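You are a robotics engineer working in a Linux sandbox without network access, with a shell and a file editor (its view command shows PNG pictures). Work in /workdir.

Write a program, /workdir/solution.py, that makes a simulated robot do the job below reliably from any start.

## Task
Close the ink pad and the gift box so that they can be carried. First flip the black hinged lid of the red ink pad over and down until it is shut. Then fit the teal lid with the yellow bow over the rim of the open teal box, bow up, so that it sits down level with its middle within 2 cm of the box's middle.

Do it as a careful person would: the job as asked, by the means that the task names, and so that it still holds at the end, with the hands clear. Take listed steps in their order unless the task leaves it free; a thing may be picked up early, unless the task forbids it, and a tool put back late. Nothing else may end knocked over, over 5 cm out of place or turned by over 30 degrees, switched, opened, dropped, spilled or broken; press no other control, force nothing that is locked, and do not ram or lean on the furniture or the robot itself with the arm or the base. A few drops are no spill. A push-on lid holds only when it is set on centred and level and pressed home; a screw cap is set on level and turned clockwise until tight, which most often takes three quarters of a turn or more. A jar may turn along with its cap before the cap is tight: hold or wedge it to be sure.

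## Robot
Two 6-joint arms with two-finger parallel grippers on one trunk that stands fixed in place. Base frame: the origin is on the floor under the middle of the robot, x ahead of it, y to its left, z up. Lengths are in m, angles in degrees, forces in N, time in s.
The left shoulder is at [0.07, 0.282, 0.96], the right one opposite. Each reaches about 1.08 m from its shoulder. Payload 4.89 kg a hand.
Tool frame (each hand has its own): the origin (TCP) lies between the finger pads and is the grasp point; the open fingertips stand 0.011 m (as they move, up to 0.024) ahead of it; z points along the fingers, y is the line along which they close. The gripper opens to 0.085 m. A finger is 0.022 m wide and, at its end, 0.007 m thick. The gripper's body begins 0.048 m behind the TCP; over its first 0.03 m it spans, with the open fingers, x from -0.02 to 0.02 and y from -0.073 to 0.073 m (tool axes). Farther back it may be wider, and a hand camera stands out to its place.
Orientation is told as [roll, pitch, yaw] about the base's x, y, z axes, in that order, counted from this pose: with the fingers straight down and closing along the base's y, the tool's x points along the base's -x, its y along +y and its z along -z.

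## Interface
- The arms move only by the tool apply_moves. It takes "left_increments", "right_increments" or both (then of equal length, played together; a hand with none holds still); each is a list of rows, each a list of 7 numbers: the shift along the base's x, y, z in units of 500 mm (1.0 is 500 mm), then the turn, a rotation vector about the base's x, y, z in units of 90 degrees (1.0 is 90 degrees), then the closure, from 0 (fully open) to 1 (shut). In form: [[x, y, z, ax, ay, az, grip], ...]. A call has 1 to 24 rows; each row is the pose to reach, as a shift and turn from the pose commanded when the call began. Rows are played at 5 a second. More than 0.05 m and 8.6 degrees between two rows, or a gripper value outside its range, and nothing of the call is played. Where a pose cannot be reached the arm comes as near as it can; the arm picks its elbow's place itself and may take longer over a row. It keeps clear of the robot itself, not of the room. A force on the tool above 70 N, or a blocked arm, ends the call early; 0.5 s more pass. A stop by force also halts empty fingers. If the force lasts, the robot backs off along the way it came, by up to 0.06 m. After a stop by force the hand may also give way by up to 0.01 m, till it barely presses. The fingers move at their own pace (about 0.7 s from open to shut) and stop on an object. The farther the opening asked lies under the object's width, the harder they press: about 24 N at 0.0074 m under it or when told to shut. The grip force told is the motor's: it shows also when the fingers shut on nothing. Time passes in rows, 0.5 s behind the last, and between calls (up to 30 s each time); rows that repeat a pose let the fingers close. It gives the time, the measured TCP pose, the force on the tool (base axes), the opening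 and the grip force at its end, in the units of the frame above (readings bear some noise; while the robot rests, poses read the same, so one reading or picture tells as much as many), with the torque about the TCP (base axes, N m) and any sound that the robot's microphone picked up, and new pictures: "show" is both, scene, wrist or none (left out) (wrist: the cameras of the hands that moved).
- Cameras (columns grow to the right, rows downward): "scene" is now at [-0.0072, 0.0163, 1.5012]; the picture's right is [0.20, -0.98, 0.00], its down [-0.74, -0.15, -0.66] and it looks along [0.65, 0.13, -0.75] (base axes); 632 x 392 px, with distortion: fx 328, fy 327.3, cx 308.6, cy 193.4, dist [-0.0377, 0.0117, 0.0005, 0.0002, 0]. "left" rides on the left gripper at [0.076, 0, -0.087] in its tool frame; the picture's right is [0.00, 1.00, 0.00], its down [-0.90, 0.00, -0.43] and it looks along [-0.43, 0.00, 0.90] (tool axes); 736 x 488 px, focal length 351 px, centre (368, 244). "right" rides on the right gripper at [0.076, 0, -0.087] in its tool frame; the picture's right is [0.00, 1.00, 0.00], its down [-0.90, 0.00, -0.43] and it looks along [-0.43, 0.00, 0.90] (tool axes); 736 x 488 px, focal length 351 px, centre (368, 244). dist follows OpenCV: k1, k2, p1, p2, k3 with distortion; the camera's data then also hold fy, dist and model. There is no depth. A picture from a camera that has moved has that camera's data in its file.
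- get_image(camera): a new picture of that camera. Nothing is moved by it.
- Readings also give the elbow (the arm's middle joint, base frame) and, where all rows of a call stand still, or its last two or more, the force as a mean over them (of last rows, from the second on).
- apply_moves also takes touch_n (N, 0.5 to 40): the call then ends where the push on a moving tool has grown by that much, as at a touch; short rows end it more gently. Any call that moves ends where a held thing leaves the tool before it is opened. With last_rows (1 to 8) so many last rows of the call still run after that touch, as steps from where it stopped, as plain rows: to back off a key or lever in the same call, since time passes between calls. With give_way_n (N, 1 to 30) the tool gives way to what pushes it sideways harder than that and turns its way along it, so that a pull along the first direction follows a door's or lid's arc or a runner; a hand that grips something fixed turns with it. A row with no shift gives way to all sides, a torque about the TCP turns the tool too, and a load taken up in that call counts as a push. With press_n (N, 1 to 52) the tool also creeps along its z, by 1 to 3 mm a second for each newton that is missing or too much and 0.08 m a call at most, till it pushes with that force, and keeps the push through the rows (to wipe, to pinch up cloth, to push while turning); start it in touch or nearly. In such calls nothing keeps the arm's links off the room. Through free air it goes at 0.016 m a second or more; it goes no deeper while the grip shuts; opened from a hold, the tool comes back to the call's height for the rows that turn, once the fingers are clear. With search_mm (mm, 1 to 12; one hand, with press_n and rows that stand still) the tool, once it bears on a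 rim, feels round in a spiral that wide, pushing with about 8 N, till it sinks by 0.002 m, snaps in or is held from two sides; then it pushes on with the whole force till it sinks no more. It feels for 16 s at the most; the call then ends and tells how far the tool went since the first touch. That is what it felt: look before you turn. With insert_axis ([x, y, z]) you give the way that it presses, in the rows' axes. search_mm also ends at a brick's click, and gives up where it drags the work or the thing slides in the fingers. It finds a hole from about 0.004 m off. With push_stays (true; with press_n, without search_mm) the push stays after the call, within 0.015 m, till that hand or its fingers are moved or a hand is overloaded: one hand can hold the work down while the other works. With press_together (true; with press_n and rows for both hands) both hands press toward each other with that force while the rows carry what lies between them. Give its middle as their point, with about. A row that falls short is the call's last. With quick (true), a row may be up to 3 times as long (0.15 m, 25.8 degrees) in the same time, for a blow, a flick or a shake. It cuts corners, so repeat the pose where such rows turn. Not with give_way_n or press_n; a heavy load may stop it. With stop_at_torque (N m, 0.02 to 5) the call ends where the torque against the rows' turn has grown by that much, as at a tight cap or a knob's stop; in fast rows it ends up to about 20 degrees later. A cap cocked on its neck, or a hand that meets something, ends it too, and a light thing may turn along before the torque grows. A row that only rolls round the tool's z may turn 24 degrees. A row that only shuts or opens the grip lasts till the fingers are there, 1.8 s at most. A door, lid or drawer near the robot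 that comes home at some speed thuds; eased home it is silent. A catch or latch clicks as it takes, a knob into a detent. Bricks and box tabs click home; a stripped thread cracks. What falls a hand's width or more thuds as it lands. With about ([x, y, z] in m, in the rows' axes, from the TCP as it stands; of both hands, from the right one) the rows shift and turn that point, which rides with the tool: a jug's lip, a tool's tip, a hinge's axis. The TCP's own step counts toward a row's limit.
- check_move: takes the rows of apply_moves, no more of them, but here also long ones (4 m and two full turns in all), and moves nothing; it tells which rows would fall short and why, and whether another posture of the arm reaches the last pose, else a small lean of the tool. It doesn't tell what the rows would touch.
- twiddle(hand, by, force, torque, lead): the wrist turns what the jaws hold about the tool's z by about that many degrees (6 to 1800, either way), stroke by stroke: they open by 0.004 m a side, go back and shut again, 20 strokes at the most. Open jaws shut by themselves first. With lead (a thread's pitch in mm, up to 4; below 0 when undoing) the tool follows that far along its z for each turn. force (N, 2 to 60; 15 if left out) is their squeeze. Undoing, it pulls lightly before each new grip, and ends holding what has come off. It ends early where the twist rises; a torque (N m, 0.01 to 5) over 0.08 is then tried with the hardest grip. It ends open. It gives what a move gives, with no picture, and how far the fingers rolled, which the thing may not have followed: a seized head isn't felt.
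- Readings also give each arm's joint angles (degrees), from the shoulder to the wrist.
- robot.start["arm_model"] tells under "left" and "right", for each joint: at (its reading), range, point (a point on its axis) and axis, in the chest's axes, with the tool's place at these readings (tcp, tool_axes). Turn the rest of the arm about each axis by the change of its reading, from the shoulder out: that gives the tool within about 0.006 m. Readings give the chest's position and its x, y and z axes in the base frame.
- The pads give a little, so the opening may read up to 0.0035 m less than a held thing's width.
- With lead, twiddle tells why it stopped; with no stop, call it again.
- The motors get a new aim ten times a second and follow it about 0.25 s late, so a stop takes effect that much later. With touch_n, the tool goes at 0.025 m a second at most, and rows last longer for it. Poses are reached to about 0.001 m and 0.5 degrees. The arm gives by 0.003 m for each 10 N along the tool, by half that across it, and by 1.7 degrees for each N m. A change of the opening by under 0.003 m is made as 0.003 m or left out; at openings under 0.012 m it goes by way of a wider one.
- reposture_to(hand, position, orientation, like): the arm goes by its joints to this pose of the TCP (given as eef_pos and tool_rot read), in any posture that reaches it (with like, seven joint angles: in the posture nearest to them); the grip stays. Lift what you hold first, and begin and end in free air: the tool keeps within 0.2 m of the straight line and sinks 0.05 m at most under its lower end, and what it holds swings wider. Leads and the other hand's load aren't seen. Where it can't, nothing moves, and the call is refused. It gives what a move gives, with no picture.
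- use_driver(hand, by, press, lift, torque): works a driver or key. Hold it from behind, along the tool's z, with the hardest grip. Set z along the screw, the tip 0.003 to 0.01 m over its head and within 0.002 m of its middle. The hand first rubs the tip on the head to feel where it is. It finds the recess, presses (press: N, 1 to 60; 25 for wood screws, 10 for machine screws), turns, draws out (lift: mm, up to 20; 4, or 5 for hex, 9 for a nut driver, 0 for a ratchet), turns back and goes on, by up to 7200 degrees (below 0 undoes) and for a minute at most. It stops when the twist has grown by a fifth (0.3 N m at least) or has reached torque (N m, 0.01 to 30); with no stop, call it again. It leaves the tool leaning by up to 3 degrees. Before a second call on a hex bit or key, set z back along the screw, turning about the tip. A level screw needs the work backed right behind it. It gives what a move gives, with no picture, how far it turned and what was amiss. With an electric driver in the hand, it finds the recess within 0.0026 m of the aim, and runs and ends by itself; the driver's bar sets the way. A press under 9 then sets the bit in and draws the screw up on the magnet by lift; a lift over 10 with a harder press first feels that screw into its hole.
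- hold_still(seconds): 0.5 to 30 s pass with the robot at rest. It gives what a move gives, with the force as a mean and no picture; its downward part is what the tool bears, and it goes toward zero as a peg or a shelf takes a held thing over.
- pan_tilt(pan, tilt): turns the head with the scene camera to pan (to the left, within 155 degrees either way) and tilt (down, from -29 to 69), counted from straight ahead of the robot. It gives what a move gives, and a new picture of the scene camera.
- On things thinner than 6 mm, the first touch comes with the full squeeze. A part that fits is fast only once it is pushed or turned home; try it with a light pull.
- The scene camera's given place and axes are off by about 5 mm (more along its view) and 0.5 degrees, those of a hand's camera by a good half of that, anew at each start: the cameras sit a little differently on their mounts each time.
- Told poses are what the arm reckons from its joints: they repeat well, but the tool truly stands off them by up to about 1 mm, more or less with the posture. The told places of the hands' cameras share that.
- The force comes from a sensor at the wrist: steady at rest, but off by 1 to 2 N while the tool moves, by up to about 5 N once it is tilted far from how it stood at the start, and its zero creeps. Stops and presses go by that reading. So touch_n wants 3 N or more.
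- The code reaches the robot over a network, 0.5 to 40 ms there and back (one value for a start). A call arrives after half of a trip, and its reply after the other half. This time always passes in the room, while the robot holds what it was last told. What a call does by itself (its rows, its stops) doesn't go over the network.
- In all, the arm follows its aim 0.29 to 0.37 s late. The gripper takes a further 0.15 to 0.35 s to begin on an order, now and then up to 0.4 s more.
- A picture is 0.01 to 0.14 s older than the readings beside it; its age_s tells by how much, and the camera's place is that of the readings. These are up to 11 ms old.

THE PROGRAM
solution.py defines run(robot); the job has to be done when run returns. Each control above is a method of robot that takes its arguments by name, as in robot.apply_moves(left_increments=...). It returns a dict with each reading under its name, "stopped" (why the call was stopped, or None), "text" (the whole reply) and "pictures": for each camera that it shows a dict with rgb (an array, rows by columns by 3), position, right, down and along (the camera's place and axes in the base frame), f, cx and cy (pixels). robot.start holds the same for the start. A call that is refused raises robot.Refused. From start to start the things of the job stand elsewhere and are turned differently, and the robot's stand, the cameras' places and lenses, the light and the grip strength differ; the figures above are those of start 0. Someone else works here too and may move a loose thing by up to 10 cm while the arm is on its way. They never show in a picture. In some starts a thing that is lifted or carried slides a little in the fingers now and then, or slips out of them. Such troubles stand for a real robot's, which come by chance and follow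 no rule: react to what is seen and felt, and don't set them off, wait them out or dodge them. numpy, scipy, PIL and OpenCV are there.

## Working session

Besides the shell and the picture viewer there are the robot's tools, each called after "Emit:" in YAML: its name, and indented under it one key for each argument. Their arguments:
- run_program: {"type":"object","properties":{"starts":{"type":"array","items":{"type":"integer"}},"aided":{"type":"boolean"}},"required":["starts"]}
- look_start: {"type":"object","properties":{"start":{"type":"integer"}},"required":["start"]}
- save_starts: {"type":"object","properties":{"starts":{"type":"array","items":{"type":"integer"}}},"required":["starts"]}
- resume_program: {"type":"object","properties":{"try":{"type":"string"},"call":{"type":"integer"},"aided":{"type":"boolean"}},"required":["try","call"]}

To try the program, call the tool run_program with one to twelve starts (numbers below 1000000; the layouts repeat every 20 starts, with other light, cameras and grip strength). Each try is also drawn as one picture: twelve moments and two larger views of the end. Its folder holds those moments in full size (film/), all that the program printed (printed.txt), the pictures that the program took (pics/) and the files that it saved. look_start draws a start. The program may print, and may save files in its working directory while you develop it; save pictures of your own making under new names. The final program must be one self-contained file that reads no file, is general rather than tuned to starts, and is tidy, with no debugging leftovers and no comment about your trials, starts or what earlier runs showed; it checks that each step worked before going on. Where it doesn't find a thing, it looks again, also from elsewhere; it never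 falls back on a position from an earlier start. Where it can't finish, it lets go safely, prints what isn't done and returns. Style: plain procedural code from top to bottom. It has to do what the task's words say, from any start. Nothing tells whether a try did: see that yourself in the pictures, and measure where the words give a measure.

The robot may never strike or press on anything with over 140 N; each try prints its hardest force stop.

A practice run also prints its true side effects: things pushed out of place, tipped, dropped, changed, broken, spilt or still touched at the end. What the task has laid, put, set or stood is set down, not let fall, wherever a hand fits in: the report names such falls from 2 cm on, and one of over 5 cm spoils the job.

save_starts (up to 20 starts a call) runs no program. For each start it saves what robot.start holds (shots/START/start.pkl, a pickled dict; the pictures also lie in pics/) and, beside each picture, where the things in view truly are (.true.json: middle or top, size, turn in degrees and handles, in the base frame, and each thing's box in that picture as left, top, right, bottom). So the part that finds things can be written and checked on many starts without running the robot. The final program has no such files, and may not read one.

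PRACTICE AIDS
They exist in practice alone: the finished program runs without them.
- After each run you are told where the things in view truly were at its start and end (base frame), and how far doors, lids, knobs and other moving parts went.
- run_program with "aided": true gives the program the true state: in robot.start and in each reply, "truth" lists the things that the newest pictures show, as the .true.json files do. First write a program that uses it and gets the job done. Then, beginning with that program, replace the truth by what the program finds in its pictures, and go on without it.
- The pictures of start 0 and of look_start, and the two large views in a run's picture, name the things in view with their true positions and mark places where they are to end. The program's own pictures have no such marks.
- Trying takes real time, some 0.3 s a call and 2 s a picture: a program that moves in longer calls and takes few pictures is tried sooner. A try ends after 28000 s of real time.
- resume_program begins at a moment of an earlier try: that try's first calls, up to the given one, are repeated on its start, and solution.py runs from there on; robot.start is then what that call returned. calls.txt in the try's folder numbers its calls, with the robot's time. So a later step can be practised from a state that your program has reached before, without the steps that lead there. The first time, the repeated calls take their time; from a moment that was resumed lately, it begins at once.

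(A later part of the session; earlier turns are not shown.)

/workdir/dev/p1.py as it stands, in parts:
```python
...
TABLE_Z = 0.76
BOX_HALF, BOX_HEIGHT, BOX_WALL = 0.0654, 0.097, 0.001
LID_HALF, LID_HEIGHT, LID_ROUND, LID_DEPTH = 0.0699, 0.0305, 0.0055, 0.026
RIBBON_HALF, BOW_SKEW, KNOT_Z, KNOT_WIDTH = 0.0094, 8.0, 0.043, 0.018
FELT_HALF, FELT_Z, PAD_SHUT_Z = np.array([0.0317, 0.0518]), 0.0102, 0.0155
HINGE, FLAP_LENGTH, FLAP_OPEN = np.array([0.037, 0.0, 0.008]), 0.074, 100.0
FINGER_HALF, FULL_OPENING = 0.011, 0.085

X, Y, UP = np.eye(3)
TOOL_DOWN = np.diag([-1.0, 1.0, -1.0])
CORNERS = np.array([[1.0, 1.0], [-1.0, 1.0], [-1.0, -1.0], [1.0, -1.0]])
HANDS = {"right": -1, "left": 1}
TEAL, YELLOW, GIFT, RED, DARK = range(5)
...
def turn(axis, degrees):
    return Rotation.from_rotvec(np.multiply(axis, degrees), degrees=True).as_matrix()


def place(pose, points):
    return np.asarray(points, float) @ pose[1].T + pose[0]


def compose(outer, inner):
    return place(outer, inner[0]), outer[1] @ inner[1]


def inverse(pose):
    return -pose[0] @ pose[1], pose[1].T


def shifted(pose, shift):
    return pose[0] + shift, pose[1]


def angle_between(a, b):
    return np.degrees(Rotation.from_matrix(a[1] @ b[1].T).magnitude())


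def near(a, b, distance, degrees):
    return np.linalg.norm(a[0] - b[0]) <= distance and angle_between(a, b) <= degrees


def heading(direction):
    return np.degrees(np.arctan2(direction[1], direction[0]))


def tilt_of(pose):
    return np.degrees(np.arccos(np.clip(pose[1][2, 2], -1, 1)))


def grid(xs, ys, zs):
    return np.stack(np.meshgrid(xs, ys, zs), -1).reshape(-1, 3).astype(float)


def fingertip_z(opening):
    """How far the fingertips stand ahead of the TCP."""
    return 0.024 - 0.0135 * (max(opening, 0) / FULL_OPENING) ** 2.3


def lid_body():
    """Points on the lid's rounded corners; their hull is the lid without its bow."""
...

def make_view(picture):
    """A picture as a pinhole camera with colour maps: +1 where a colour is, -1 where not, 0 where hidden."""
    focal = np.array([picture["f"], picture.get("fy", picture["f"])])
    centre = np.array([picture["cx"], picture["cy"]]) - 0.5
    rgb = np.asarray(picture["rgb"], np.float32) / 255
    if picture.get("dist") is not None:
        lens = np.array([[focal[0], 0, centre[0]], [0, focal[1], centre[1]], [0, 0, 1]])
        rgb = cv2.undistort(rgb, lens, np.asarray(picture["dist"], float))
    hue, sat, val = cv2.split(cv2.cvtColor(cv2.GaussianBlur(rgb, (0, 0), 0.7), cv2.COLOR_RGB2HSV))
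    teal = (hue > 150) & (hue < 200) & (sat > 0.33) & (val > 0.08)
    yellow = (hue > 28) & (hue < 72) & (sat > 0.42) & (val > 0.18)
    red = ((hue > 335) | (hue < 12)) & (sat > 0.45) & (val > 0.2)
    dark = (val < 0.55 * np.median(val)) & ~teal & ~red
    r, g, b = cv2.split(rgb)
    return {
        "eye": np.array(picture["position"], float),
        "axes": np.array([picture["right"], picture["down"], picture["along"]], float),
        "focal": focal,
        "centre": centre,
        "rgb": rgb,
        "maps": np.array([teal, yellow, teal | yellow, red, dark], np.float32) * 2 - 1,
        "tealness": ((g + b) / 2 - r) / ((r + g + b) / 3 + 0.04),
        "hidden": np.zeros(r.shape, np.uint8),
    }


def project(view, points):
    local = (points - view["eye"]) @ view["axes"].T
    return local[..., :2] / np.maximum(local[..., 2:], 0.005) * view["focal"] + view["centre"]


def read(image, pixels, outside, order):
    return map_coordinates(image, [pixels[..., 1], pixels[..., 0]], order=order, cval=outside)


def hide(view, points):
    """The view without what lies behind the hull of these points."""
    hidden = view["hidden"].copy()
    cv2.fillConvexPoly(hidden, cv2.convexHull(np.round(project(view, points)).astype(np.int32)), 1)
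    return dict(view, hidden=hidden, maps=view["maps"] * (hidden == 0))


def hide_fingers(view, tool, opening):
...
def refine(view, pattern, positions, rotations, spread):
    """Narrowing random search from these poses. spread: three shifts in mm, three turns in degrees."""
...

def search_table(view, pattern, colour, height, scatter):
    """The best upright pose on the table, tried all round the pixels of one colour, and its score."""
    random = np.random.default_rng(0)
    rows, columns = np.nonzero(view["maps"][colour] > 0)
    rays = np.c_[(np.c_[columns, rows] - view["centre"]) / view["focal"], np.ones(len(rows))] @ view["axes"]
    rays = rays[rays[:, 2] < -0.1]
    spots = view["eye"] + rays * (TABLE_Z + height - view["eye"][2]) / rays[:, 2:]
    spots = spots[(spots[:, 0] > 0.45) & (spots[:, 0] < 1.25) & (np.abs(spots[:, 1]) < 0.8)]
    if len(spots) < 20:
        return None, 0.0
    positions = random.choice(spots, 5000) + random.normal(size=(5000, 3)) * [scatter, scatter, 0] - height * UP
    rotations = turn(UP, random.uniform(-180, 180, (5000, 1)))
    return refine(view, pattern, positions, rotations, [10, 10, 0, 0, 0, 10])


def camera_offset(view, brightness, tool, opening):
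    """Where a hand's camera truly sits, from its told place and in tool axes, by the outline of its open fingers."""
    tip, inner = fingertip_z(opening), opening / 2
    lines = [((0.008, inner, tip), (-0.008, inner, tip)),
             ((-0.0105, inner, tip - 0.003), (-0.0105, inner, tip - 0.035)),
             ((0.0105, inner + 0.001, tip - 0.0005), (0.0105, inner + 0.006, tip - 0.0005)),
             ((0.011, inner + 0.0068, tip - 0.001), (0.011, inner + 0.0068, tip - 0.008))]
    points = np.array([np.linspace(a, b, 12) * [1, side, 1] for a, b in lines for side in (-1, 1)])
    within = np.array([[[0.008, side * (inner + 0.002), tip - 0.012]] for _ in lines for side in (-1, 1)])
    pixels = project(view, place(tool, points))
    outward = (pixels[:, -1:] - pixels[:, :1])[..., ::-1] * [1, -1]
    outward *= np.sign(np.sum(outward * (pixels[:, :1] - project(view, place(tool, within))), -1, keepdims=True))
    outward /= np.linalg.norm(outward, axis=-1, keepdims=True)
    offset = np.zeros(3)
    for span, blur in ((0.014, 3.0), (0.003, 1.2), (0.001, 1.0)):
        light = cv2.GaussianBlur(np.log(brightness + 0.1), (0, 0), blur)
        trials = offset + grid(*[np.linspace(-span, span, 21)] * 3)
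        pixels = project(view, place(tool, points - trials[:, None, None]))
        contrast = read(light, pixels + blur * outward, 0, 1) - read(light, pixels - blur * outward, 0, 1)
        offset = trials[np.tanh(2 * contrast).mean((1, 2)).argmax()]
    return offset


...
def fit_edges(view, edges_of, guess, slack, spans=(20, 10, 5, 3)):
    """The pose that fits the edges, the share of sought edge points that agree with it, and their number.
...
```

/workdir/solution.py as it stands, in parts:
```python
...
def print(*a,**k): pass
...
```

View /tmp/a.png

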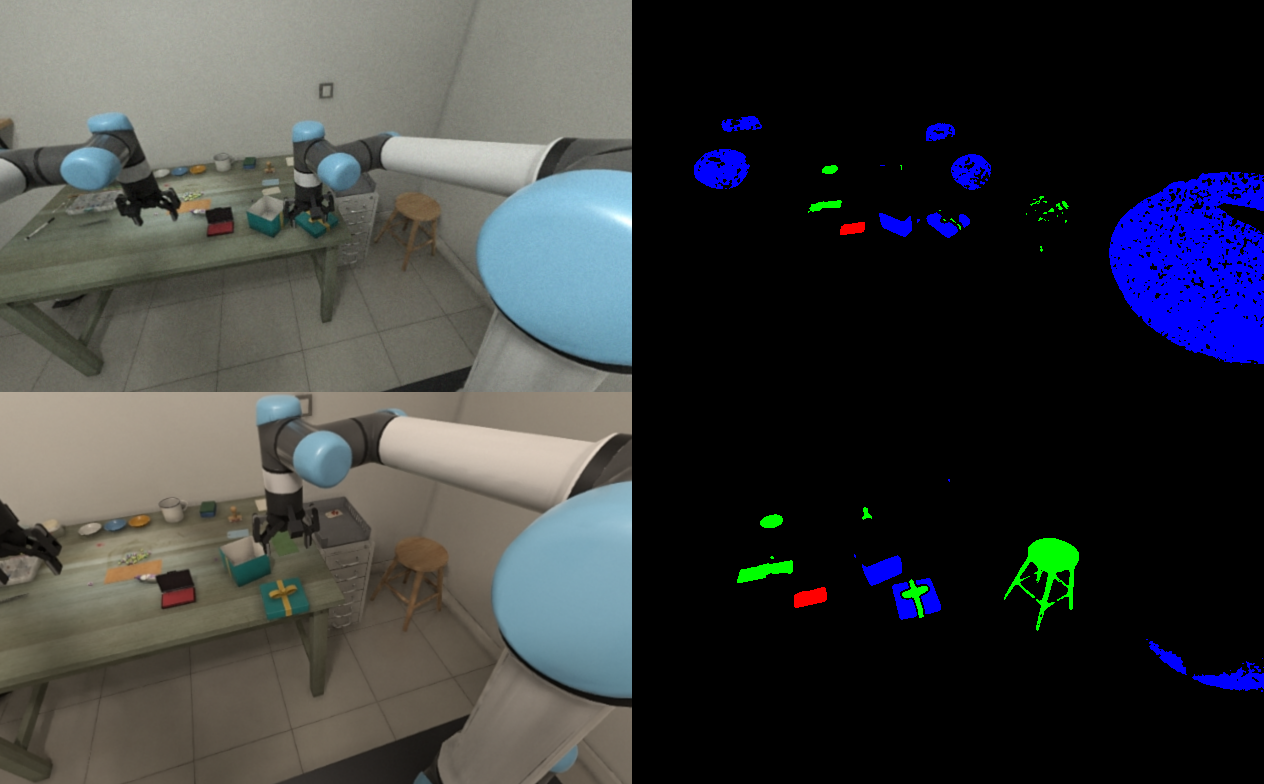

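```bash
cd /workdir && python3 - <<'E'
s=open('dev/p1.py').read()
s=s.replace('''def make_view(picture):
''','''def colour_cast(picture):
    """The tint of a picture that shows mostly grey floor and walls."""
    rgb = np.asarray(picture["rgb"], np.float32).reshape(-1, 3) + 1
    return np.median(rgb / rgb.mean(1, keepdims=True), axis=0)


def make_view(picture, cast):
''')
s=s.replace('''np.float32) / 255
    if picture''','''np.float32) / (255 * cast)
    if picture''')
s=s.replace('''    teal = (hue > 150) & (hue < 200) & (sat > 0.33) & (val > 0.08)
    yellow = (hue > 28) & (hue < 72) & (sat > 0.42) & (val > 0.18)
''','''    teal = (hue > 150) & (hue < 199) & (sat > 0.33) & (val > 0.08)
    yellow = (hue > 34) & (hue < 75) & (sat > 0.38) & (val > 0.15)
    gift = cv2.morphologyEx(np.uint8(teal | yellow), cv2.MORPH_CLOSE, np.ones((9, 9))) > 0
    yellow |= gift & (hue < 140)
''').replace("[teal, yellow, teal | yellow, red, dark]","[teal, yellow, gift, red, dark]")
a=s.index('def search_table'); b=s.index('def camera_offset')
s=s[:a]+'''def search(view, thing, upright=True):
    """The best pose of a thing anywhere in the view, and its score: standing on the table, or raised and tilted."""
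    random, count = np.random.default_rng(0), 5000 if upright else 30000
    rows, columns = np.nonzero(view["maps"][thing["colour"]] > 0)
    rays = np.c_[(np.c_[columns, rows] - view["centre"]) / view["focal"], np.ones(len(rows))] @ view["axes"]
    rays = rays[rays[:, 2] < -0.1]
    spots = view["eye"] + rays * (TABLE_Z + thing["middle"] - view["eye"][2]) / rays[:, 2:]
    rays = rays[(spots[:, 0] > 0.45) & (spots[:, 0] < 1.3) & (np.abs(spots[:, 1]) < 0.75)]
    if len(rays) < 20:
        return None, 0.0
    free = 0 if upright else 1
    rays = random.choice(rays, count)
    heights = TABLE_Z + thing["middle"] + free * random.uniform(0, 0.11, (count, 1))
    rotations = (turn(random.normal(size=(count, 3)) * [1, 1, 0], 25 * free)
                 @ turn(UP, random.uniform(-180, 180, (count, 1))))
    positions = view["eye"] + rays * (heights - view["eye"][2]) / rays[:, 2:] - thing["middle"] * rotations[:, :, 2]
    positions += random.normal(size=(count, 3)) * [1, 1, 0] * thing["middle"] * 0.8
    return refine(view, thing["pattern"](), positions, rotations, [10, 10, 10 * free, 10 * free, 10 * free, 10])


'''+s[b:]
s=s.replace("FINGER_HALF, FULL_OPENING = 0.011, 0.085\n","""FINGER_HALF, FULL_OPENING, HALF_OPENING = 0.011, 0.085, 0.045
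ARM_LENGTH, WRIST_SIDE, WRIST_LINK, HAND_LENGTH = 0.817, 0.134, 0.1, 0.242
TRAVEL_Z, CARRY_Z = TABLE_Z + 0.23, TABLE_Z + BOX_HEIGHT + 0.03
""")
s+='''
PAD = {"pattern": open_pad_pattern, "edges": pad_edges, "colour": RED, "middle": 0.01, "twins": 1, "score": 0.75}
BOX = {"pattern": box_pattern, "edges": box_edges, "colour": TEAL, "middle": 0.05, "twins": 4, "score": 0.7}
LID = {"pattern": lid_pattern, "edges": lid_edges, "colour": TEAL, "middle": 0.025, "twins": 2, "score": 0.6}


def twins(pose, thing):
    """The poses in which the thing looks the same."""
    return [(pose[0], pose[1] @ turn(UP, 360 * k / thing["twins"])) for k in range(thing["twins"])]


def levelled(pose):
    return pose[0], turn(UP, heading(pose[1] @ X))


def measure(view, thing, guess):
    """The thing's pose from a hand camera's view: near the guess, else anywhere in the view. None if it isn't seen."""
    tips = 1 if thing is LID else 0.05
    searches = [lambda: refine(view, thing["pattern"](), guess[0][None], guess[1][None], [8, 8, 4, 5 * tips, 5 * tips, 5]),
                lambda: search(view, thing)]
    if thing is LID:
        searches.append(lambda: search(view, thing, upright=False))
    for rough_search in searches:
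        rough, score = rough_search()
        if score > thing["score"] - 0.1:
            pose, share, sought = fit_edges(view, thing["edges"], rough, [8, 8, 6, 4 * tips, 4 * tips, 4])
            if share > 0.55 and sought > 25:
                return min(twins(pose, thing), key=lambda twin: angle_between(twin, guess))
    return None

'''
open('dev/p1.py','w').write(s)
E
cat > dev/p2.py <<'E'

# ---------------------------------------------------------------- moving and looking
# rig holds the robot, its last readings and, for each hand or camera, its aim, grip, colour cast and mount offset.

def tool_rotation(yaw, lean):
    """Fingers down and leaning ahead, away from the hand's camera, in the direction yaw."""
    return turn(UP, yaw) @ turn(Y, -lean) @ TOOL_DOWN


def tool_reading(readings, hand):
    rotation = Rotation.from_euler("xyz", readings[hand + "_tool_rot"], degrees=True).as_matrix()
    return np.array(readings[hand + "_eef_pos"], float), rotation @ TOOL_DOWN


def spare_reach(rig, hand, tool):
    """How much farther the arm could stretch at this pose; below 0 where it falls short or the hand faces back."""
    wrist = place(tool, -HAND_LENGTH * UP) - rig["shoulder"][hand]
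    azimuth = heading(wrist) + HANDS[hand] * np.degrees(np.arcsin(min(WRIST_SIDE / np.linalg.norm(wrist[:2]), 1)))
    if abs(heading(-tool[1] @ X) - azimuth) > 125:
        return -1.0
    across = turn(UP, azimuth) @ Y
    link = np.cross(tool[1] @ UP, across)
    return ARM_LENGTH - np.linalg.norm(wrist - (wrist @ across) * across - WRIST_LINK * link / np.linalg.norm(link))


def drawn_in(rig, hand, tool):
    """A pose in free air, drawn toward the shoulder until the arm reaches it."""
    inward = turn(UP, heading(rig["shoulder"][hand] - tool[0])) @ X
    options = (shifted(tool, way * inward) for way in np.arange(0, 0.3, 0.005))
    return next((option for option in options if spare_reach(rig, hand, option) > 0.008), tool)


def room_beside_box(tool, opening, box):
    """The gap between the box and the hand, taken as balls round its camera, knuckles and fingers."""
    balls = [(0.08, 0, -0.092, 0.03)]
    for side in (-1, 1):
        balls += [(0, side * 0.05, -0.06, 0.025), (0, side * (opening / 2 + 0.015), -0.025, 0.02),
                  (0, side * opening / 2, 0.012, 0.016)]
    balls = np.array(balls)
    middles = place(compose(inverse(box), tool), balls[:, :3]) - BOX_HEIGHT / 2 * UP
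    outside = np.maximum(np.abs(middles) - [BOX_HALF, BOX_HALF, BOX_HEIGHT / 2], 0)
    return np.min(np.linalg.norm(outside, axis=1) - balls[:, 3])


def move(rig, hand, goals, opening=None, step=0.035, turn_step=7.0, settle=0, touch=None):
    """Move the tool through these poses. True if it came to the last one without a stop."""
    if opening is not None:
        rig["grip"][hand] = 1 - opening / FULL_OPENING
    path = []
    for start, goal in zip([rig["aim"][hand]] + goals, goals):
        a, b = (Rotation.from_matrix(pose[1] @ TOOL_DOWN).as_euler("xyz", degrees=True) for pose in (start, goal))
        count = int(max(np.linalg.norm(goal[0] - start[0]) / step, np.linalg.norm(b - a) / turn_step)) + 1
        path += [(start[0] + t * (goal[0] - start[0]),
                  Rotation.from_euler("xyz", a + t * (b - a), degrees=True).as_matrix() @ TOOL_DOWN)
                 for t in np.arange(1, count + 1) / count]
    path += path[-1:] * settle
    for first in range(0, len(path), 24):
        part, aim = path[first:first + 24], rig["aim"][hand]
        rows = [np.r_[(position - aim[0]) / 0.5, Rotation.from_matrix(rotation @ aim[1].T).as_rotvec(degrees=True) / 90,
                      rig["grip"][hand]].tolist() for position, rotation in part]
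        try:
            rig["readings"] = rig["robot"].apply_moves(**{hand + "_increments": rows}, **({"touch_n": touch} if touch else {}))
        except rig["robot"].Refused:
            return False
        reached = tool_reading(rig["readings"], hand)
        arrived = not rig["readings"]["stopped"] and near(reached, part[-1], 0.004, 2)
        rig["aim"][hand] = part[-1] if arrived else reached
        if not arrived:
            return False
    return True


def set_opening(rig, hand, opening):
    move(rig, hand, [rig["aim"][hand]], opening, settle=3)


def travel(rig, hand, goal, opening=None):
    """Bring the empty hand to a pose in free air, over the top of the things on the table."""
    ends = [rig["aim"][hand], goal]
    way = [shifted(pose, max(TRAVEL_Z - pose[0][2], 0) * UP) for pose in ends] + [goal]
    if near(*ends, 0.03, 15):
        way = [goal]
    return move(rig, hand, [drawn_in(rig, hand, pose) for pose in way], opening, settle=1)


def park(rig):
    """Both hands open, clear of the table and out of the head camera's way."""
    for hand, side in HANDS.items():
        rest = np.array([0.45, 0.5 * side, 1.05]), TOOL_DOWN
        for _ in range(3):
            if near(rig["aim"][hand], rest, 0.02, 5) or travel(rig, hand, rest):
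                break
        if rig["grip"][hand] > 0:
            set_opening(rig, hand, FULL_OPENING)


def take_picture(rig, camera):
    return rig["robot"].get_image(camera=camera)["pictures"][camera]


def look(rig, hand):
    view = make_view(take_picture(rig, hand), rig["cast"][hand])
    view["eye"] += rig["aim"][hand][1] @ rig["offset"][hand]
    return hide_fingers(view, rig["aim"][hand], rig["readings"][hand + "_grip_width"])


def calibrate_cameras(rig):
    """Learn each hand camera's tint and true place, seeing its fingers against three backgrounds."""
    for hand in HANDS:
        parked, rest = take_picture(rig, hand), rig["aim"][hand]
        move(rig, hand, [(rest[0], tool_rotation(0, 35))])
        pictures = [rig["robot"].start["pictures"][hand], parked, take_picture(rig, hand)]
        move(rig, hand, [rest])
        brightness = np.max([picture["rgb"] for picture in pictures], axis=(0, 3)) / 255
        rig["cast"][hand] = colour_cast(parked)
        view = make_view(parked, rig["cast"][hand])
        rig["offset"][hand] = camera_offset(view, brightness, rest, rig["readings"][hand + "_grip_width"])


def overviews(rig):
    """Views of the table, one after the other: from the head, then from each hand high over it."""
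    park(rig)
    for pan in (0, 25, -25):
        picture = rig["robot"].pan_tilt(pan=pan, tilt=42)["pictures"]["scene"]
        rig["scene"] = make_view(picture, colour_cast(picture))
        yield rig["scene"]
    for hand, side in HANDS.items():
        for y in (0.25 * side, 0.0):
            travel(rig, hand, (np.array([0.72, y, TABLE_Z + 0.33]), tool_rotation(0, 10)))
            yield look(rig, hand)
        park(rig)


def locate(rig, thing):
    """The rough pose of a thing on the table, or None if no view shows it."""
    for view in overviews(rig):
        pose, score = search(view, thing)
        if thing is LID and score < 0.75:
            pose, score = max((pose, score + 0.05), search(view, thing, upright=False), key=lambda result: result[1])
        if score > thing["score"]:
            park(rig)
            return pose
    return None


# ---------------------------------------------------------------- the ink pad

def flap_path(pad, quarter, lean, aside):
    """Tool poses for the shut fingertips: high behind the flap, down behind it, then over along its arc."""
    rotation = tool_rotation(heading(pad[1] @ X) + 90 * quarter, lean)
    leading_edge = np.round(-pad[1] @ X @ rotation) * [FINGER_HALF, 0.007, 0] + fingertip_z(0) * UP
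    arc = [turn(Y, angle) @ (-0.06 * X) for angle in range(95, 14, -10)]
    points = np.array([[0.032, 0, 0.11], [0.032, 0, 0.058]] + arc) + HINGE + aside * Y
    return [(point - rotation @ leading_edge, rotation) for point in place(pad, points)]


def plan_flap(rig, pad, box):
    """The hand and the style of path that reach best and keep farthest from the box."""
    def cost(option):
        hand, (quarter, lean, aside) = option
        path = flap_path(pad, quarter, lean, aside)
        reach = min(spare_reach(rig, hand, pose) for pose in path[::5])
        room = 1.0 if box is None else min(room_beside_box(pose, 0, box) for pose in path[1::3])
        return 2000 * max(0.04 - reach, 0) + 1000 * max(0.02 - room, 0) + lean + 10 * (quarter > 0) + 200 * abs(aside)

    return min(((hand, (quarter, lean, aside)) for hand in HANDS for quarter in range(4)
                for lean in range(0, 36, 5) for aside in (0, -0.015, 0.015)), key=cost)


def pad_looks_shut(view, pad):
    felt = place(pad, grid(*[np.linspace(-1.2, 1.2, 25)] * 2, 1) * [*FELT_HALF, FELT_Z])
    red = read(view["maps"][RED], project(view, felt), 0, 0)
    return np.mean(red < 0) > 0.6 and np.mean(red > 0) < 0.01


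def flip_flap(rig, hand, pad, style):
    """One go at the pad, starting from its rough pose. True if it is felt and seen to be shut."""
    overhead = shifted(flap_path(pad, *style)[0], pad[1] @ [-0.04, 0, 0.05])
    travel(rig, hand, overhead, 0.0)
    for stage, leeway in enumerate((0.05, 0.006, 0.006)):
        seen = measure(look(rig, hand), PAD, pad)
        if seen is None or not near(seen, pad, leeway, 15):
            return False
        pad = levelled(seen)
        path = flap_path(pad, *style)
        if stage == 0:
            arrived = move(rig, hand, path[:1], settle=1)
        else:
            arrived = move(rig, hand, path[1:2] if stage == 1 else path[2:], step=0.006, touch=4 * stage)
        if not arrived:
            return False
    lowest = flap_path(pad, *style)[-1]
    gap = HINGE[2] + 0.06 * np.sin(np.radians(15)) - PAD_SHUT_Z
    move(rig, hand, [shifted(lowest, -(gap + 0.007) * UP)], step=0.002, touch=5)
    felt_shut = abs(lowest[0][2] - gap - rig["aim"][hand][0][2]) < 0.005
    move(rig, hand, [shifted(lowest, 0.03 * UP), drawn_in(rig, hand, overhead)], settle=1)
    rig["pad"] = pad
    return felt_shut and pad_looks_shut(look(rig, hand), pad)


def shut_pad(rig):
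    for _ in range(5):
        pad = locate(rig, PAD)
        if pad is None:
            return rig["pad"] is not None and pad_looks_shut(next(overviews(rig)), rig["pad"])
        box, score = search(rig["scene"], BOX)
        hand, style = plan_flap(rig, pad, box if score > BOX["score"] else None)
        if flip_flap(rig, hand, pad, style):
            return True
        print("The ink pad is not shut yet; looking at it again.")
    return False


# ---------------------------------------------------------------- the gift box

def grip_on(lid, lean):
    """The tool's pose with its pads on both sides of the knot and its tips just over the lid's top."""
    rotation = tool_rotation(BOW_SKEW, lean)
    along = rotation @ UP
    height = LID_HEIGHT + 0.002 - (rotation @ [FINGER_HALF, 0, fingertip_z(KNOT_WIDTH)])[2]
    return compose(lid, (KNOT_Z * UP + along * (height - KNOT_Z) / along[2], rotation))


def raised(pose):
    """The level pose over this one in which the lid passes over the box."""
    return levelled(shifted(pose, (CARRY_Z - pose[0][2]) * UP))


def plan_grip(rig, hands, lid, box, seats):
    """(hand, lean, lid's twin, seat) such that the hand can take the lid and bring it over one of the seats, or None."""
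    options = []
    for hand in hands:
        for lean in range(-30, 41, 5):
            seat_reach, seat = max(((spare_reach(rig, hand, grip_on(raised(seat), lean)), seat) for seat in seats),
                                   key=lambda pair: pair[0], default=(1.0, None))
            for twin in twins(lid, LID):
                tool = grip_on(twin, lean)
                poses = [tool, shifted(tool, 0.04 * twin[1] @ UP), grip_on(raised(twin), lean)]
                reach = min([seat_reach] + [spare_reach(rig, hand, pose) for pose in poses])
                camera_z = place(tool, [0.08, 0, -0.092])[2]
                if reach > 0.008 and camera_z > TABLE_Z + 0.05 and room_beside_box(tool, HALF_OPENING, box) > 0.002:
                    cost = abs(lean - 15) + 400 * max(0.045 - reach, 0) + 0.02 * abs(heading(twin[1] @ X))
                    options.append((cost, (hand, lean, twin, seat)))
    return min(options, key=lambda option: option[0], default=(0, None))[1]


def survey_box(rig, hand, box, lean):
    """Measure the box from where the hand will later hold the lid, so that the camera's errors cancel."""
    for height in (0.05, 0.0, 0.0, 0.0):
        goal = drawn_in(rig, hand, shifted(grip_on(raised(box), lean), height * UP))
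        if height:
            travel(rig, hand, goal, FULL_OPENING)
        else:
            move(rig, hand, [goal], settle=2)
        seen = measure(look(rig, hand), BOX, box)
        if seen is None:
            return None
        if not height and near(seen, box, 0.005, 2):
            return seen
        box = seen
    return None


def is_seated(lid, box):
    offset = place(inverse(box), lid[0])
    return tilt_of(lid) < 3 and np.linalg.norm(offset[:2]) < 0.015 and abs(offset[2] - BOX_HEIGHT + LID_DEPTH) < 0.005


def holding(rig, hand):
    return rig["grip"][hand] == 1 and 0.008 < rig["readings"][hand + "_grip_width"] < 0.03


def close_in_on_lid(rig, hand, lean, lid, box, seats):
    """Bring the fingers just over the knot, following the lid if it moves. Gives its pose and the lean, or None."""
    travel(rig, hand, shifted(grip_on(levelled(lid), max(lean, 0)), 0.13 * UP), FULL_OPENING)
    close = False
    for _ in range(7):
        seen = measure(look(rig, hand), LID, lid)
        if seen is None and not close:
            return None
        if seen is not None and (is_seated(seen, box) or close and near(seen, lid, 0.004, 3)):
            return seen, lean
        if close:
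            move(rig, hand, [drawn_in(rig, hand, shifted(rig["aim"][hand], 0.09 * UP))], FULL_OPENING, settle=1)
            close = False
            continue
        plan = plan_grip(rig, [hand], levelled(seen) if tilt_of(seen) < 3 else seen, box, seats)
        if plan is None:
            return None
        _, lean, lid, _ = plan
        over = shifted(grip_on(lid, lean), 0.035 * lid[1] @ UP)
        high = shifted(over, max(rig["aim"][hand][0][2] - over[0][2], 0) * UP)
        close = move(rig, hand, [drawn_in(rig, hand, high), over], HALF_OPENING, step=0.025, settle=2)
    return None


def let_go(rig, hand):
    set_opening(rig, hand, HALF_OPENING)
    aim = rig["aim"][hand]
    move(rig, hand, [shifted(aim, 0.03 * UP), drawn_in(rig, hand, shifted(aim, 0.08 * UP))], step=0.015, settle=1)


def lid_in_hand(rig, hand, held):
    """The lid's pose in the tool's frame as it is now, or None if it is gone, and the view that showed it."""
    view = look(rig, hand)
    seen = measure(view, LID, compose(rig["aim"][hand], held)) if holding(rig, hand) else None
    if seen is None or np.linalg.norm(place(seen, KNOT_Z * UP) - rig["aim"][hand][0]) > 0.06:
        return None, view
    return compose(inverse(rig["aim"][hand]), seen), view


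def take_lid(rig, hand, lid, lean):
    """Grip the knot. Gives the lid's pose in the tool's frame, or None, with the hand open again."""
    tool = grip_on(levelled(lid) if tilt_of(lid) < 3 else lid, lean)
    if not move(rig, hand, [tool], step=0.005, touch=4):
        move(rig, hand, [shifted(rig["aim"][hand], 0.003 * UP)])
    if near(rig["aim"][hand], tool, 0.009, 4):
        set_opening(rig, hand, 0.0)
        wanted = compose(inverse(tool), lid)
        held, _ = lid_in_hand(rig, hand, wanted)
        if held is not None and near(held, wanted, 0.012, 12):
            return held
    let_go(rig, hand)
    return None


def carry(rig, hand, held, lid_poses, **options):
    """Move the held lid through these poses, if all are in reach."""
    goals = [compose(pose, inverse(held)) for pose in lid_poses]
    return min(spare_reach(rig, hand, goal) for goal in goals) > 0.002 and move(rig, hand, goals, **options)


def lift_lid(rig, hand, held):
    """Straight up, till the lid's lowest point is at carrying height."""
    lowest = place(compose(rig["aim"][hand], held), lid_body())[:, 2].min()
    move(rig, hand, [drawn_in(rig, hand, shifted(rig["aim"][hand], max(CARRY_Z - lowest, 0) * UP))], step=0.02)


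def hooked(seat, corner, tilt, outward, depth):
    """The lid over the box with one corner tilted down; that corner lies outward of its place and depth under the rim."""
    diagonal = np.r_[corner, 0]
    rotation = turn(np.cross(UP, diagonal) / np.sqrt(2), tilt)
    low = diagonal * (BOX_HALF + LID_HALF) / 2
    return compose(seat, (low + outward * diagonal + (BOX_HEIGHT - depth) * UP - rotation @ low, rotation))


def box_under_lid(view, lid, box):
    """The box's pose by what shows of it past the held lid, or None if it is no longer there."""
    view = hide(view, place(lid, lid_body() * [1.015, 1.015, 1] - 0.001 * UP))
    seen, share, sought = fit_edges(view, box_edges, box, [2, 2, 0.1, 0.02, 0.02, 1], spans=(14, 8, 5, 3))
    if sought < 15:
        return box
    if share < 0.5:
        return None
    return box if near(seen, box, 0.001, 0.5) else seen


def seat_lid(rig, hand, held, box):
    """Hook one corner of the lid over the rim, swing it level and press it down. Gives success and the lid in the hand."""
    corner = max(CORNERS, key=lambda c: c @ place(inverse(box), rig["shoulder"][hand])[:2])
    for inward in (0.0015, 0.0015, 0.003, 0.003, 0.0045, 0.0045):
        if not carry(rig, hand, held, [raised(box)], step=0.025, settle=2):
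            break
        now, view = lid_in_hand(rig, hand, held)
        if now is None:
            break
        slid, held = not near(now, held, 0.006, 5), now
        if slid:
            continue
        box = box_under_lid(view, compose(rig["aim"][hand], held), box)
        if box is None or not carry(rig, hand, held, [hooked(box, corner, 6, 0.003, -0.01)], step=0.01, turn_step=3, settle=2):
            break
        now, _ = lid_in_hand(rig, hand, held)
        if now is None:
            break
        slid, held = not near(now, held, 0.003, 2), now
        if slid:
            continue
        way_in = [hooked(box, corner, *stage) for stage in
                  ((6, 0.003, -0.004), (6, 0.003, 0.007), (6, -inward, 0.007), (0, -inward, 0.007), (0, 0, 0.012))]
        if carry(rig, hand, held, way_in, step=0.003, turn_step=1.5, touch=4):
            carry(rig, hand, held, [hooked(box, corner, 0, 0, LID_DEPTH + 0.006)], step=0.002, touch=8)
        now, _ = lid_in_hand(rig, hand, held)
        if now is None:
            break
        held = now
        if is_seated(compose(rig["aim"][hand], held), box):
            return True, held
        lift_lid(rig, hand, held)
    return False, held


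def free_spots(rig, lid, box):
    """Poses for the lid on bare table, among the places where the job's things have stood; the best first."""
    stood = cv2.convexHull(np.float32([position[:2] for position in rig["stood"]]))
    view = hide(rig["scene"], place(box, grid(*[[-0.08, 0.08]] * 2, [0, BOX_HEIGHT])))
    tint = cv2.GaussianBlur(view["rgb"], (0, 0), 1.0) + 0.02
    tint /= tint.mean(2, keepdims=True)
    spots = []
    for position in grid(np.arange(0.55, 1.05, 0.02), np.arange(-0.5, 0.5, 0.02), box[0][2]):
        if cv2.pointPolygonTest(stood, tuple(position[:2]), True) < -0.04:
            continue
        pixels = project(view, position + grid(*[np.linspace(-0.08, 0.08, 25)] * 2, 0))
        pixels = pixels[read(view["maps"][GIFT], pixels, 0, 0) < 0]
        green = read(tint[..., 1], pixels, 0, 0)
        clutter = np.mean(np.abs(green - np.median(green)) > 0.05) if len(green) else 0
        crowding = max(0.2 - np.linalg.norm(position - box[0]), 0.17 - np.linalg.norm(position - rig["pad"][0]), 0)
        spots.append((np.linalg.norm(position - lid[0]) + clutter + 100 * crowding, position))
    return [(position, turn(UP, -BOW_SKEW)) for _, position in sorted(spots, key=lambda spot: spot[0])[:120]]


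def set_lid_aside(rig, hand, held, lid, box):
    """Lower the held lid onto the table, if possible where a hand can bring it to the box from."""
    spots = [spot for spot in free_spots(rig, lid, box)
             if spare_reach(rig, hand, compose(raised(spot), inverse(held))) > 0.02] or [lid]
    spot = next((spot for spot in spots if plan_grip(rig, HANDS, spot, box, twins(box, BOX))), spots[0])
    lift_lid(rig, hand, held)
    carry(rig, hand, held, [raised(spot), shifted(spot, 0.035 * UP)], step=0.025, settle=1)
    held = lid_in_hand(rig, hand, held)[0] or held
    if holding(rig, hand) and not carry(rig, hand, held, [shifted(spot, 0.015 * UP)], step=0.005, turn_step=3, touch=4):
        print("The lid can't be brought level over the free spot; lowering it where it is.")
    if holding(rig, hand):
        height = compose(rig["aim"][hand], held)[0][2] - spot[0][2]
        move(rig, hand, [shifted(rig["aim"][hand], -(height + 0.005) * UP)], step=0.003, touch=4)


def close_box(rig):
    box = None
    for _ in range(8):
        lid = locate(rig, LID)
        if lid is None:
            print("The box's lid is nowhere to be seen with its bow up.")
            return False
        on_table = lid[0][2] < TABLE_Z + 0.015 and tilt_of(lid) < 12
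        if on_table or box is None:
            box = locate(rig, BOX)
        if box is None:
            print("The open box is nowhere to be seen.")
            return False
        plan = plan_grip(rig, HANDS, lid, box, twins(box, BOX)) or plan_grip(rig, HANDS, lid, box, [])
        if plan is None:
            print("No hand can get at the lid's bow.")
            return False
        hand, lean, lid, seat = plan
        if seat is not None:
            seat = survey_box(rig, hand, seat, lean) if on_table else seat
            if seat is None:
                continue
            box = seat
        found = close_in_on_lid(rig, hand, lean, lid, box, [] if seat is None else [seat])
        if found is None:
            continue
        lid, lean = found
        if is_seated(lid, box):
            return True
        rig["stood"] += [rig["pad"][0], box[0], lid[0]]
        held = take_lid(rig, hand, lid, lean)
        if held is None:
            continue
        lift_lid(rig, hand, held)
        held, seated = lid_in_hand(rig, hand, held)[0] or held, False
        if seat is not None and holding(rig, hand):
            lift_lid(rig, hand, held)
            seated, held = seat_lid(rig, hand, held, seat)
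        if not seated and holding(rig, hand):
            set_lid_aside(rig, hand, held, lid, box)
        let_go(rig, hand)
        if seated:
            lid = measure(look(rig, hand), LID, shifted(box, (BOX_HEIGHT - LID_DEPTH) * UP))
            if lid is not None and is_seated(lid, box):
                return True
        print("The lid is not on the box yet; looking again.")
    return False


def run(robot):
    start = robot.start
    rig = {
        "robot": robot,
        "readings": start,
        "shoulder": {hand: np.add(start["chest position"], start["arm_model"][hand]["point"][0]) for hand in HANDS},
        "aim": {hand: tool_reading(start, hand) for hand in HANDS},
        "grip": {hand: 0.0 for hand in HANDS},
        "cast": {},
        "offset": {},
        "scene": None,
        "pad": None,
        "stood": [],
    }
    park(rig)
    calibrate_cameras(rig)
    if not shut_pad(rig):
        print("Not done: the ink pad is not shut, and so the gift box is left open.")
    elif not close_box(rig):
        print("Not done: the ink pad is shut, but the lid is not on the gift box.")
    else:
        print("Done: the ink pad is shut and the lid sits level on the gift box.")
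    park(rig)
E
cat > dev/shim.py <<'E'


# ---- development shim
import pickle as _pk
_G={'shots':[],'t':0,'T':{}}
def _f(x):
    if isinstance(x,tuple) and len(x)==2 and isinstance(x[0],np.ndarray) and np.shape(x[1])==(3,3):
        R=x[1] if x[1][2,2]>0 else x[1]@TOOL_DOWN
        return '<%.1f %.1f %.1f|%.1f %.1f %.1f>'%(*(x[0]*1000),*Rotation.from_matrix(R).as_euler('xyz',degrees=True))
    if isinstance(x,(tuple,list)): return '('+','.join(_f(y) for y in x)+')'
    if isinstance(x,dict): return {id(PAD):'PAD',id(BOX):'BOX',id(LID):'LID'}.get(id(x),'.')
    if isinstance(x,(float,np.floating)): return '%.3g'%x
    if isinstance(x,np.ndarray): return str(np.round(x*1000,1))
    return getattr(x,'__name__',str(x))
def _wrap(name,args=()):
    fn=globals()[name]
    def w(*a,**k):
        r=fn(*a,**k); print('%5.1f'%_G['t'],name,*[_f(a[i]) for i in args],'->',_f(r)); return r
    globals()[name]=w
for _n,_a in dict(search=(1,),fit_edges=(1,),camera_offset=(),plan_flap=(),flip_flap=(),survey_box=(),close_in_on_lid=(1,),take_lid=(),lid_in_hand=(),box_under_lid=(),seat_lid=(),is_seated=(),set_lid_aside=()).items(): _wrap(_n,_a)
class _R:
    def __init__(s,r): s.r=r; s.start=r.start; s.Refused=r.Refused; s.last=r.start
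    def __getattr__(s,n):
        def c(**k):
            try: r=getattr(s.r,n)(**k)
            except s.Refused as e: print('REFUSED',e); raise
            if 'time' in r: _G['t']=r['time']; s.last=r
            if r.get('stopped'): print('%5.1f'%_G['t'],'STOP',r['stopped'][:110],[(r[h+'_eef_pos'],r[h+'_grip_width']) for h in HANDS if h+'_increments' in k])
            for kk in r:
                if 'sound' in kk or 'heard' in kk: print('   SOUND',r[kk])
            for cam,p in r.get('pictures',{}).items():
                _G['shots'].append(dict(name='%.1f'%_G['t'],cam=cam,pic=p,truth=r.get('truth'),read={a:b for a,b in s.last.items() if a not in('pictures','truth')}))
                o=''
                for t in r.get('truth') or []:
                    if t['name'] in('box lid','gift box','ink pad','ink pad lid'):
                        v=(t['centre'],t.get('yaw',t.get('now')),t.get('tilt'))
                        if _G['T'].get(t['name'])!=v: _G['T'][t['name']]=v; o+=' TRUE %s %s'%(t['name'],v)
                print('%5.1f'%_G['t'],'pic',len(_G['shots'])-1,cam,o)
            return r
        return c
_run=run
def run(robot):
    try: _run(_R(robot))
    finally:
        _pk.dump(_G['shots'],open('shots.pkl','wb')); print('\n'*3000)
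E
cat > mk.sh <<'E'
#!/bin/bash
cd /workdir; cat dev/p1.py dev/p2.py > dev/sol.py; cat dev/sol.py "$@" > solution.py; python3 -c "import solution"
E
chmod +x mk.sh; ./mk.sh dev/shim.py
```

```text
(no output)
```

Emit:
run_program:
  starts: [0,2]
  aided: true

```text
start 0: the program ran to its end; ended at 94 s after 55 calls; force stops 0; side effects: none; picture: runs/008_start0/film.png
truly, at the start (base frame, m): ink pad lid middle [0.848, 0.19, 0.803], turned to 100.3 degrees (shut 0.0, open 180.0); box lid middle [0.746, -0.231, 0.786], turned 16.0 degrees; gift box middle [0.714, 0.018, 0.808], turned -162.0 degrees; ink pad middle [0.802, 0.19, 0.766], turned -90.0 degrees; craft glue bottle middle [0.928, 0.285, 0.772], turned -20.0 degrees; craft glue nozzle middle [0.943, 0.328, 0.772], turned -20.0 degrees; gift envelope middle [1.0, 0.35, 0.76], turned -91.0 degrees; orange envelope end middle [0.999, 0.276, 0.761], turned to -0.6 degrees (shut 0.0, open 70.0); quilled triangle middle [0.971, 0.493, 0.762], turned -90.0 degrees
truly, at the end (base frame, m): ink pad lid middle [0.8, 0.19, 0.773], turned to -0.0 degrees (shut 0.0, open 180.0); box lid middle [0.714, 0.017, 0.857], turned 19.0 degrees; gift box middle [0.714, 0.018, 0.808], turned -161.0 degrees
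truly, parts that move: ink pad lid turns from 0 (shut) to 180 (open) degrees: 100.3 at the start, -0 to 100.3 on the way, -0 at the end; orange envelope end turns from 0 (shut) to 70 (open) degrees: -0.6 at the start, -0.6 to -0.6 on the way, -0.6 at the end; orange envelope end turns from 0 (shut) to 70 (open) degrees: -0.6 at the start, -0.6 to -0.6 on the way, -0.6 at the end; orange envelope end turns from 0 (shut) to 70 (open) degrees: 0.1 at the start, 0.1 to 0.1 on the way, 0.1 at the end; orange envelope flap turns from 0 (shut) to 178 (open) degrees: -0 at the start, -0 to -0 on the way, -0 at the end; green envelope end turns from 0 (shut) to 70 (open) degrees: 0.1 at the start, 0.1 to 0.1 on the way, 0.1 at the end; green envelope end turns from 0 (shut) to 70 (open) degrees: 0.1 at the start, 0.1 to 0.1 on the way, 0.1 at the end; green envelope end turns from 0 (shut) to 70 (open) degrees: -0.6 at the start, -0.6 to -0.6 on the way, -0.6 at the end

start 2: the program ran to its end; ended at 127 s after 74 calls; force stops 0; side effects: none; picture: runs/008_start2/film.png
truly, at the start (base frame, m): ink pad lid middle [0.898, 0.19, 0.803], turned to 100.3 degrees (shut 0.0, open 180.0); box lid middle [0.807, -0.192, 0.786], turned 56.0 degrees; gift box middle [0.797, 0.038, 0.808], turned -92.0 degrees
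truly, at the end (base frame, m): ink pad lid middle [0.85, 0.19, 0.773], turned to -0.0 degrees (shut 0.0, open 180.0); box lid middle [0.796, 0.038, 0.857], turned -2.0 degrees; gift box middle [0.797, 0.038, 0.808], turned -92.0 degrees
truly, parts that move: ink pad lid turns from 0 (shut) to 180 (open) degrees: 100.3 at the start, -0 to 100.3 on the way, -0 at the end; orange envelope end turns from 0 (shut) to 70 (open) degrees: -0.6 at the start, -0.6 to -0.6 on the way, -0.6 at the end; orange envelope end turns from 0 (shut) to 70 (open) degrees: 0.1 at the start, 0.1 to 0.1 on the way, 0.1 at the end; orange envelope flap turns from 0 (shut) to 178 (open) degrees: -0 at the start, -0 to -0 on the way, -0 at the end; green envelope end turns from 0 (shut) to 70 (open) degrees: 0.1 at the start, 0.1 to 0.1 on the way, 0.1 at the end; orange envelope end turns from 0 (shut) to 70 (open) degrees: -0.6 at the start, -0.6 to -0.6 on the way, -0.6 at the end; green envelope end turns from 0 (shut) to 70 (open) degrees: 0.1 at the start, 0.1 to 0.1 on the way, 0.1 at the end; green envelope end turns from 0 (shut) to 70 (open) degrees: -0.6 at the start, -0.6 to -0.6 on the way, -0.6 at the end
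```

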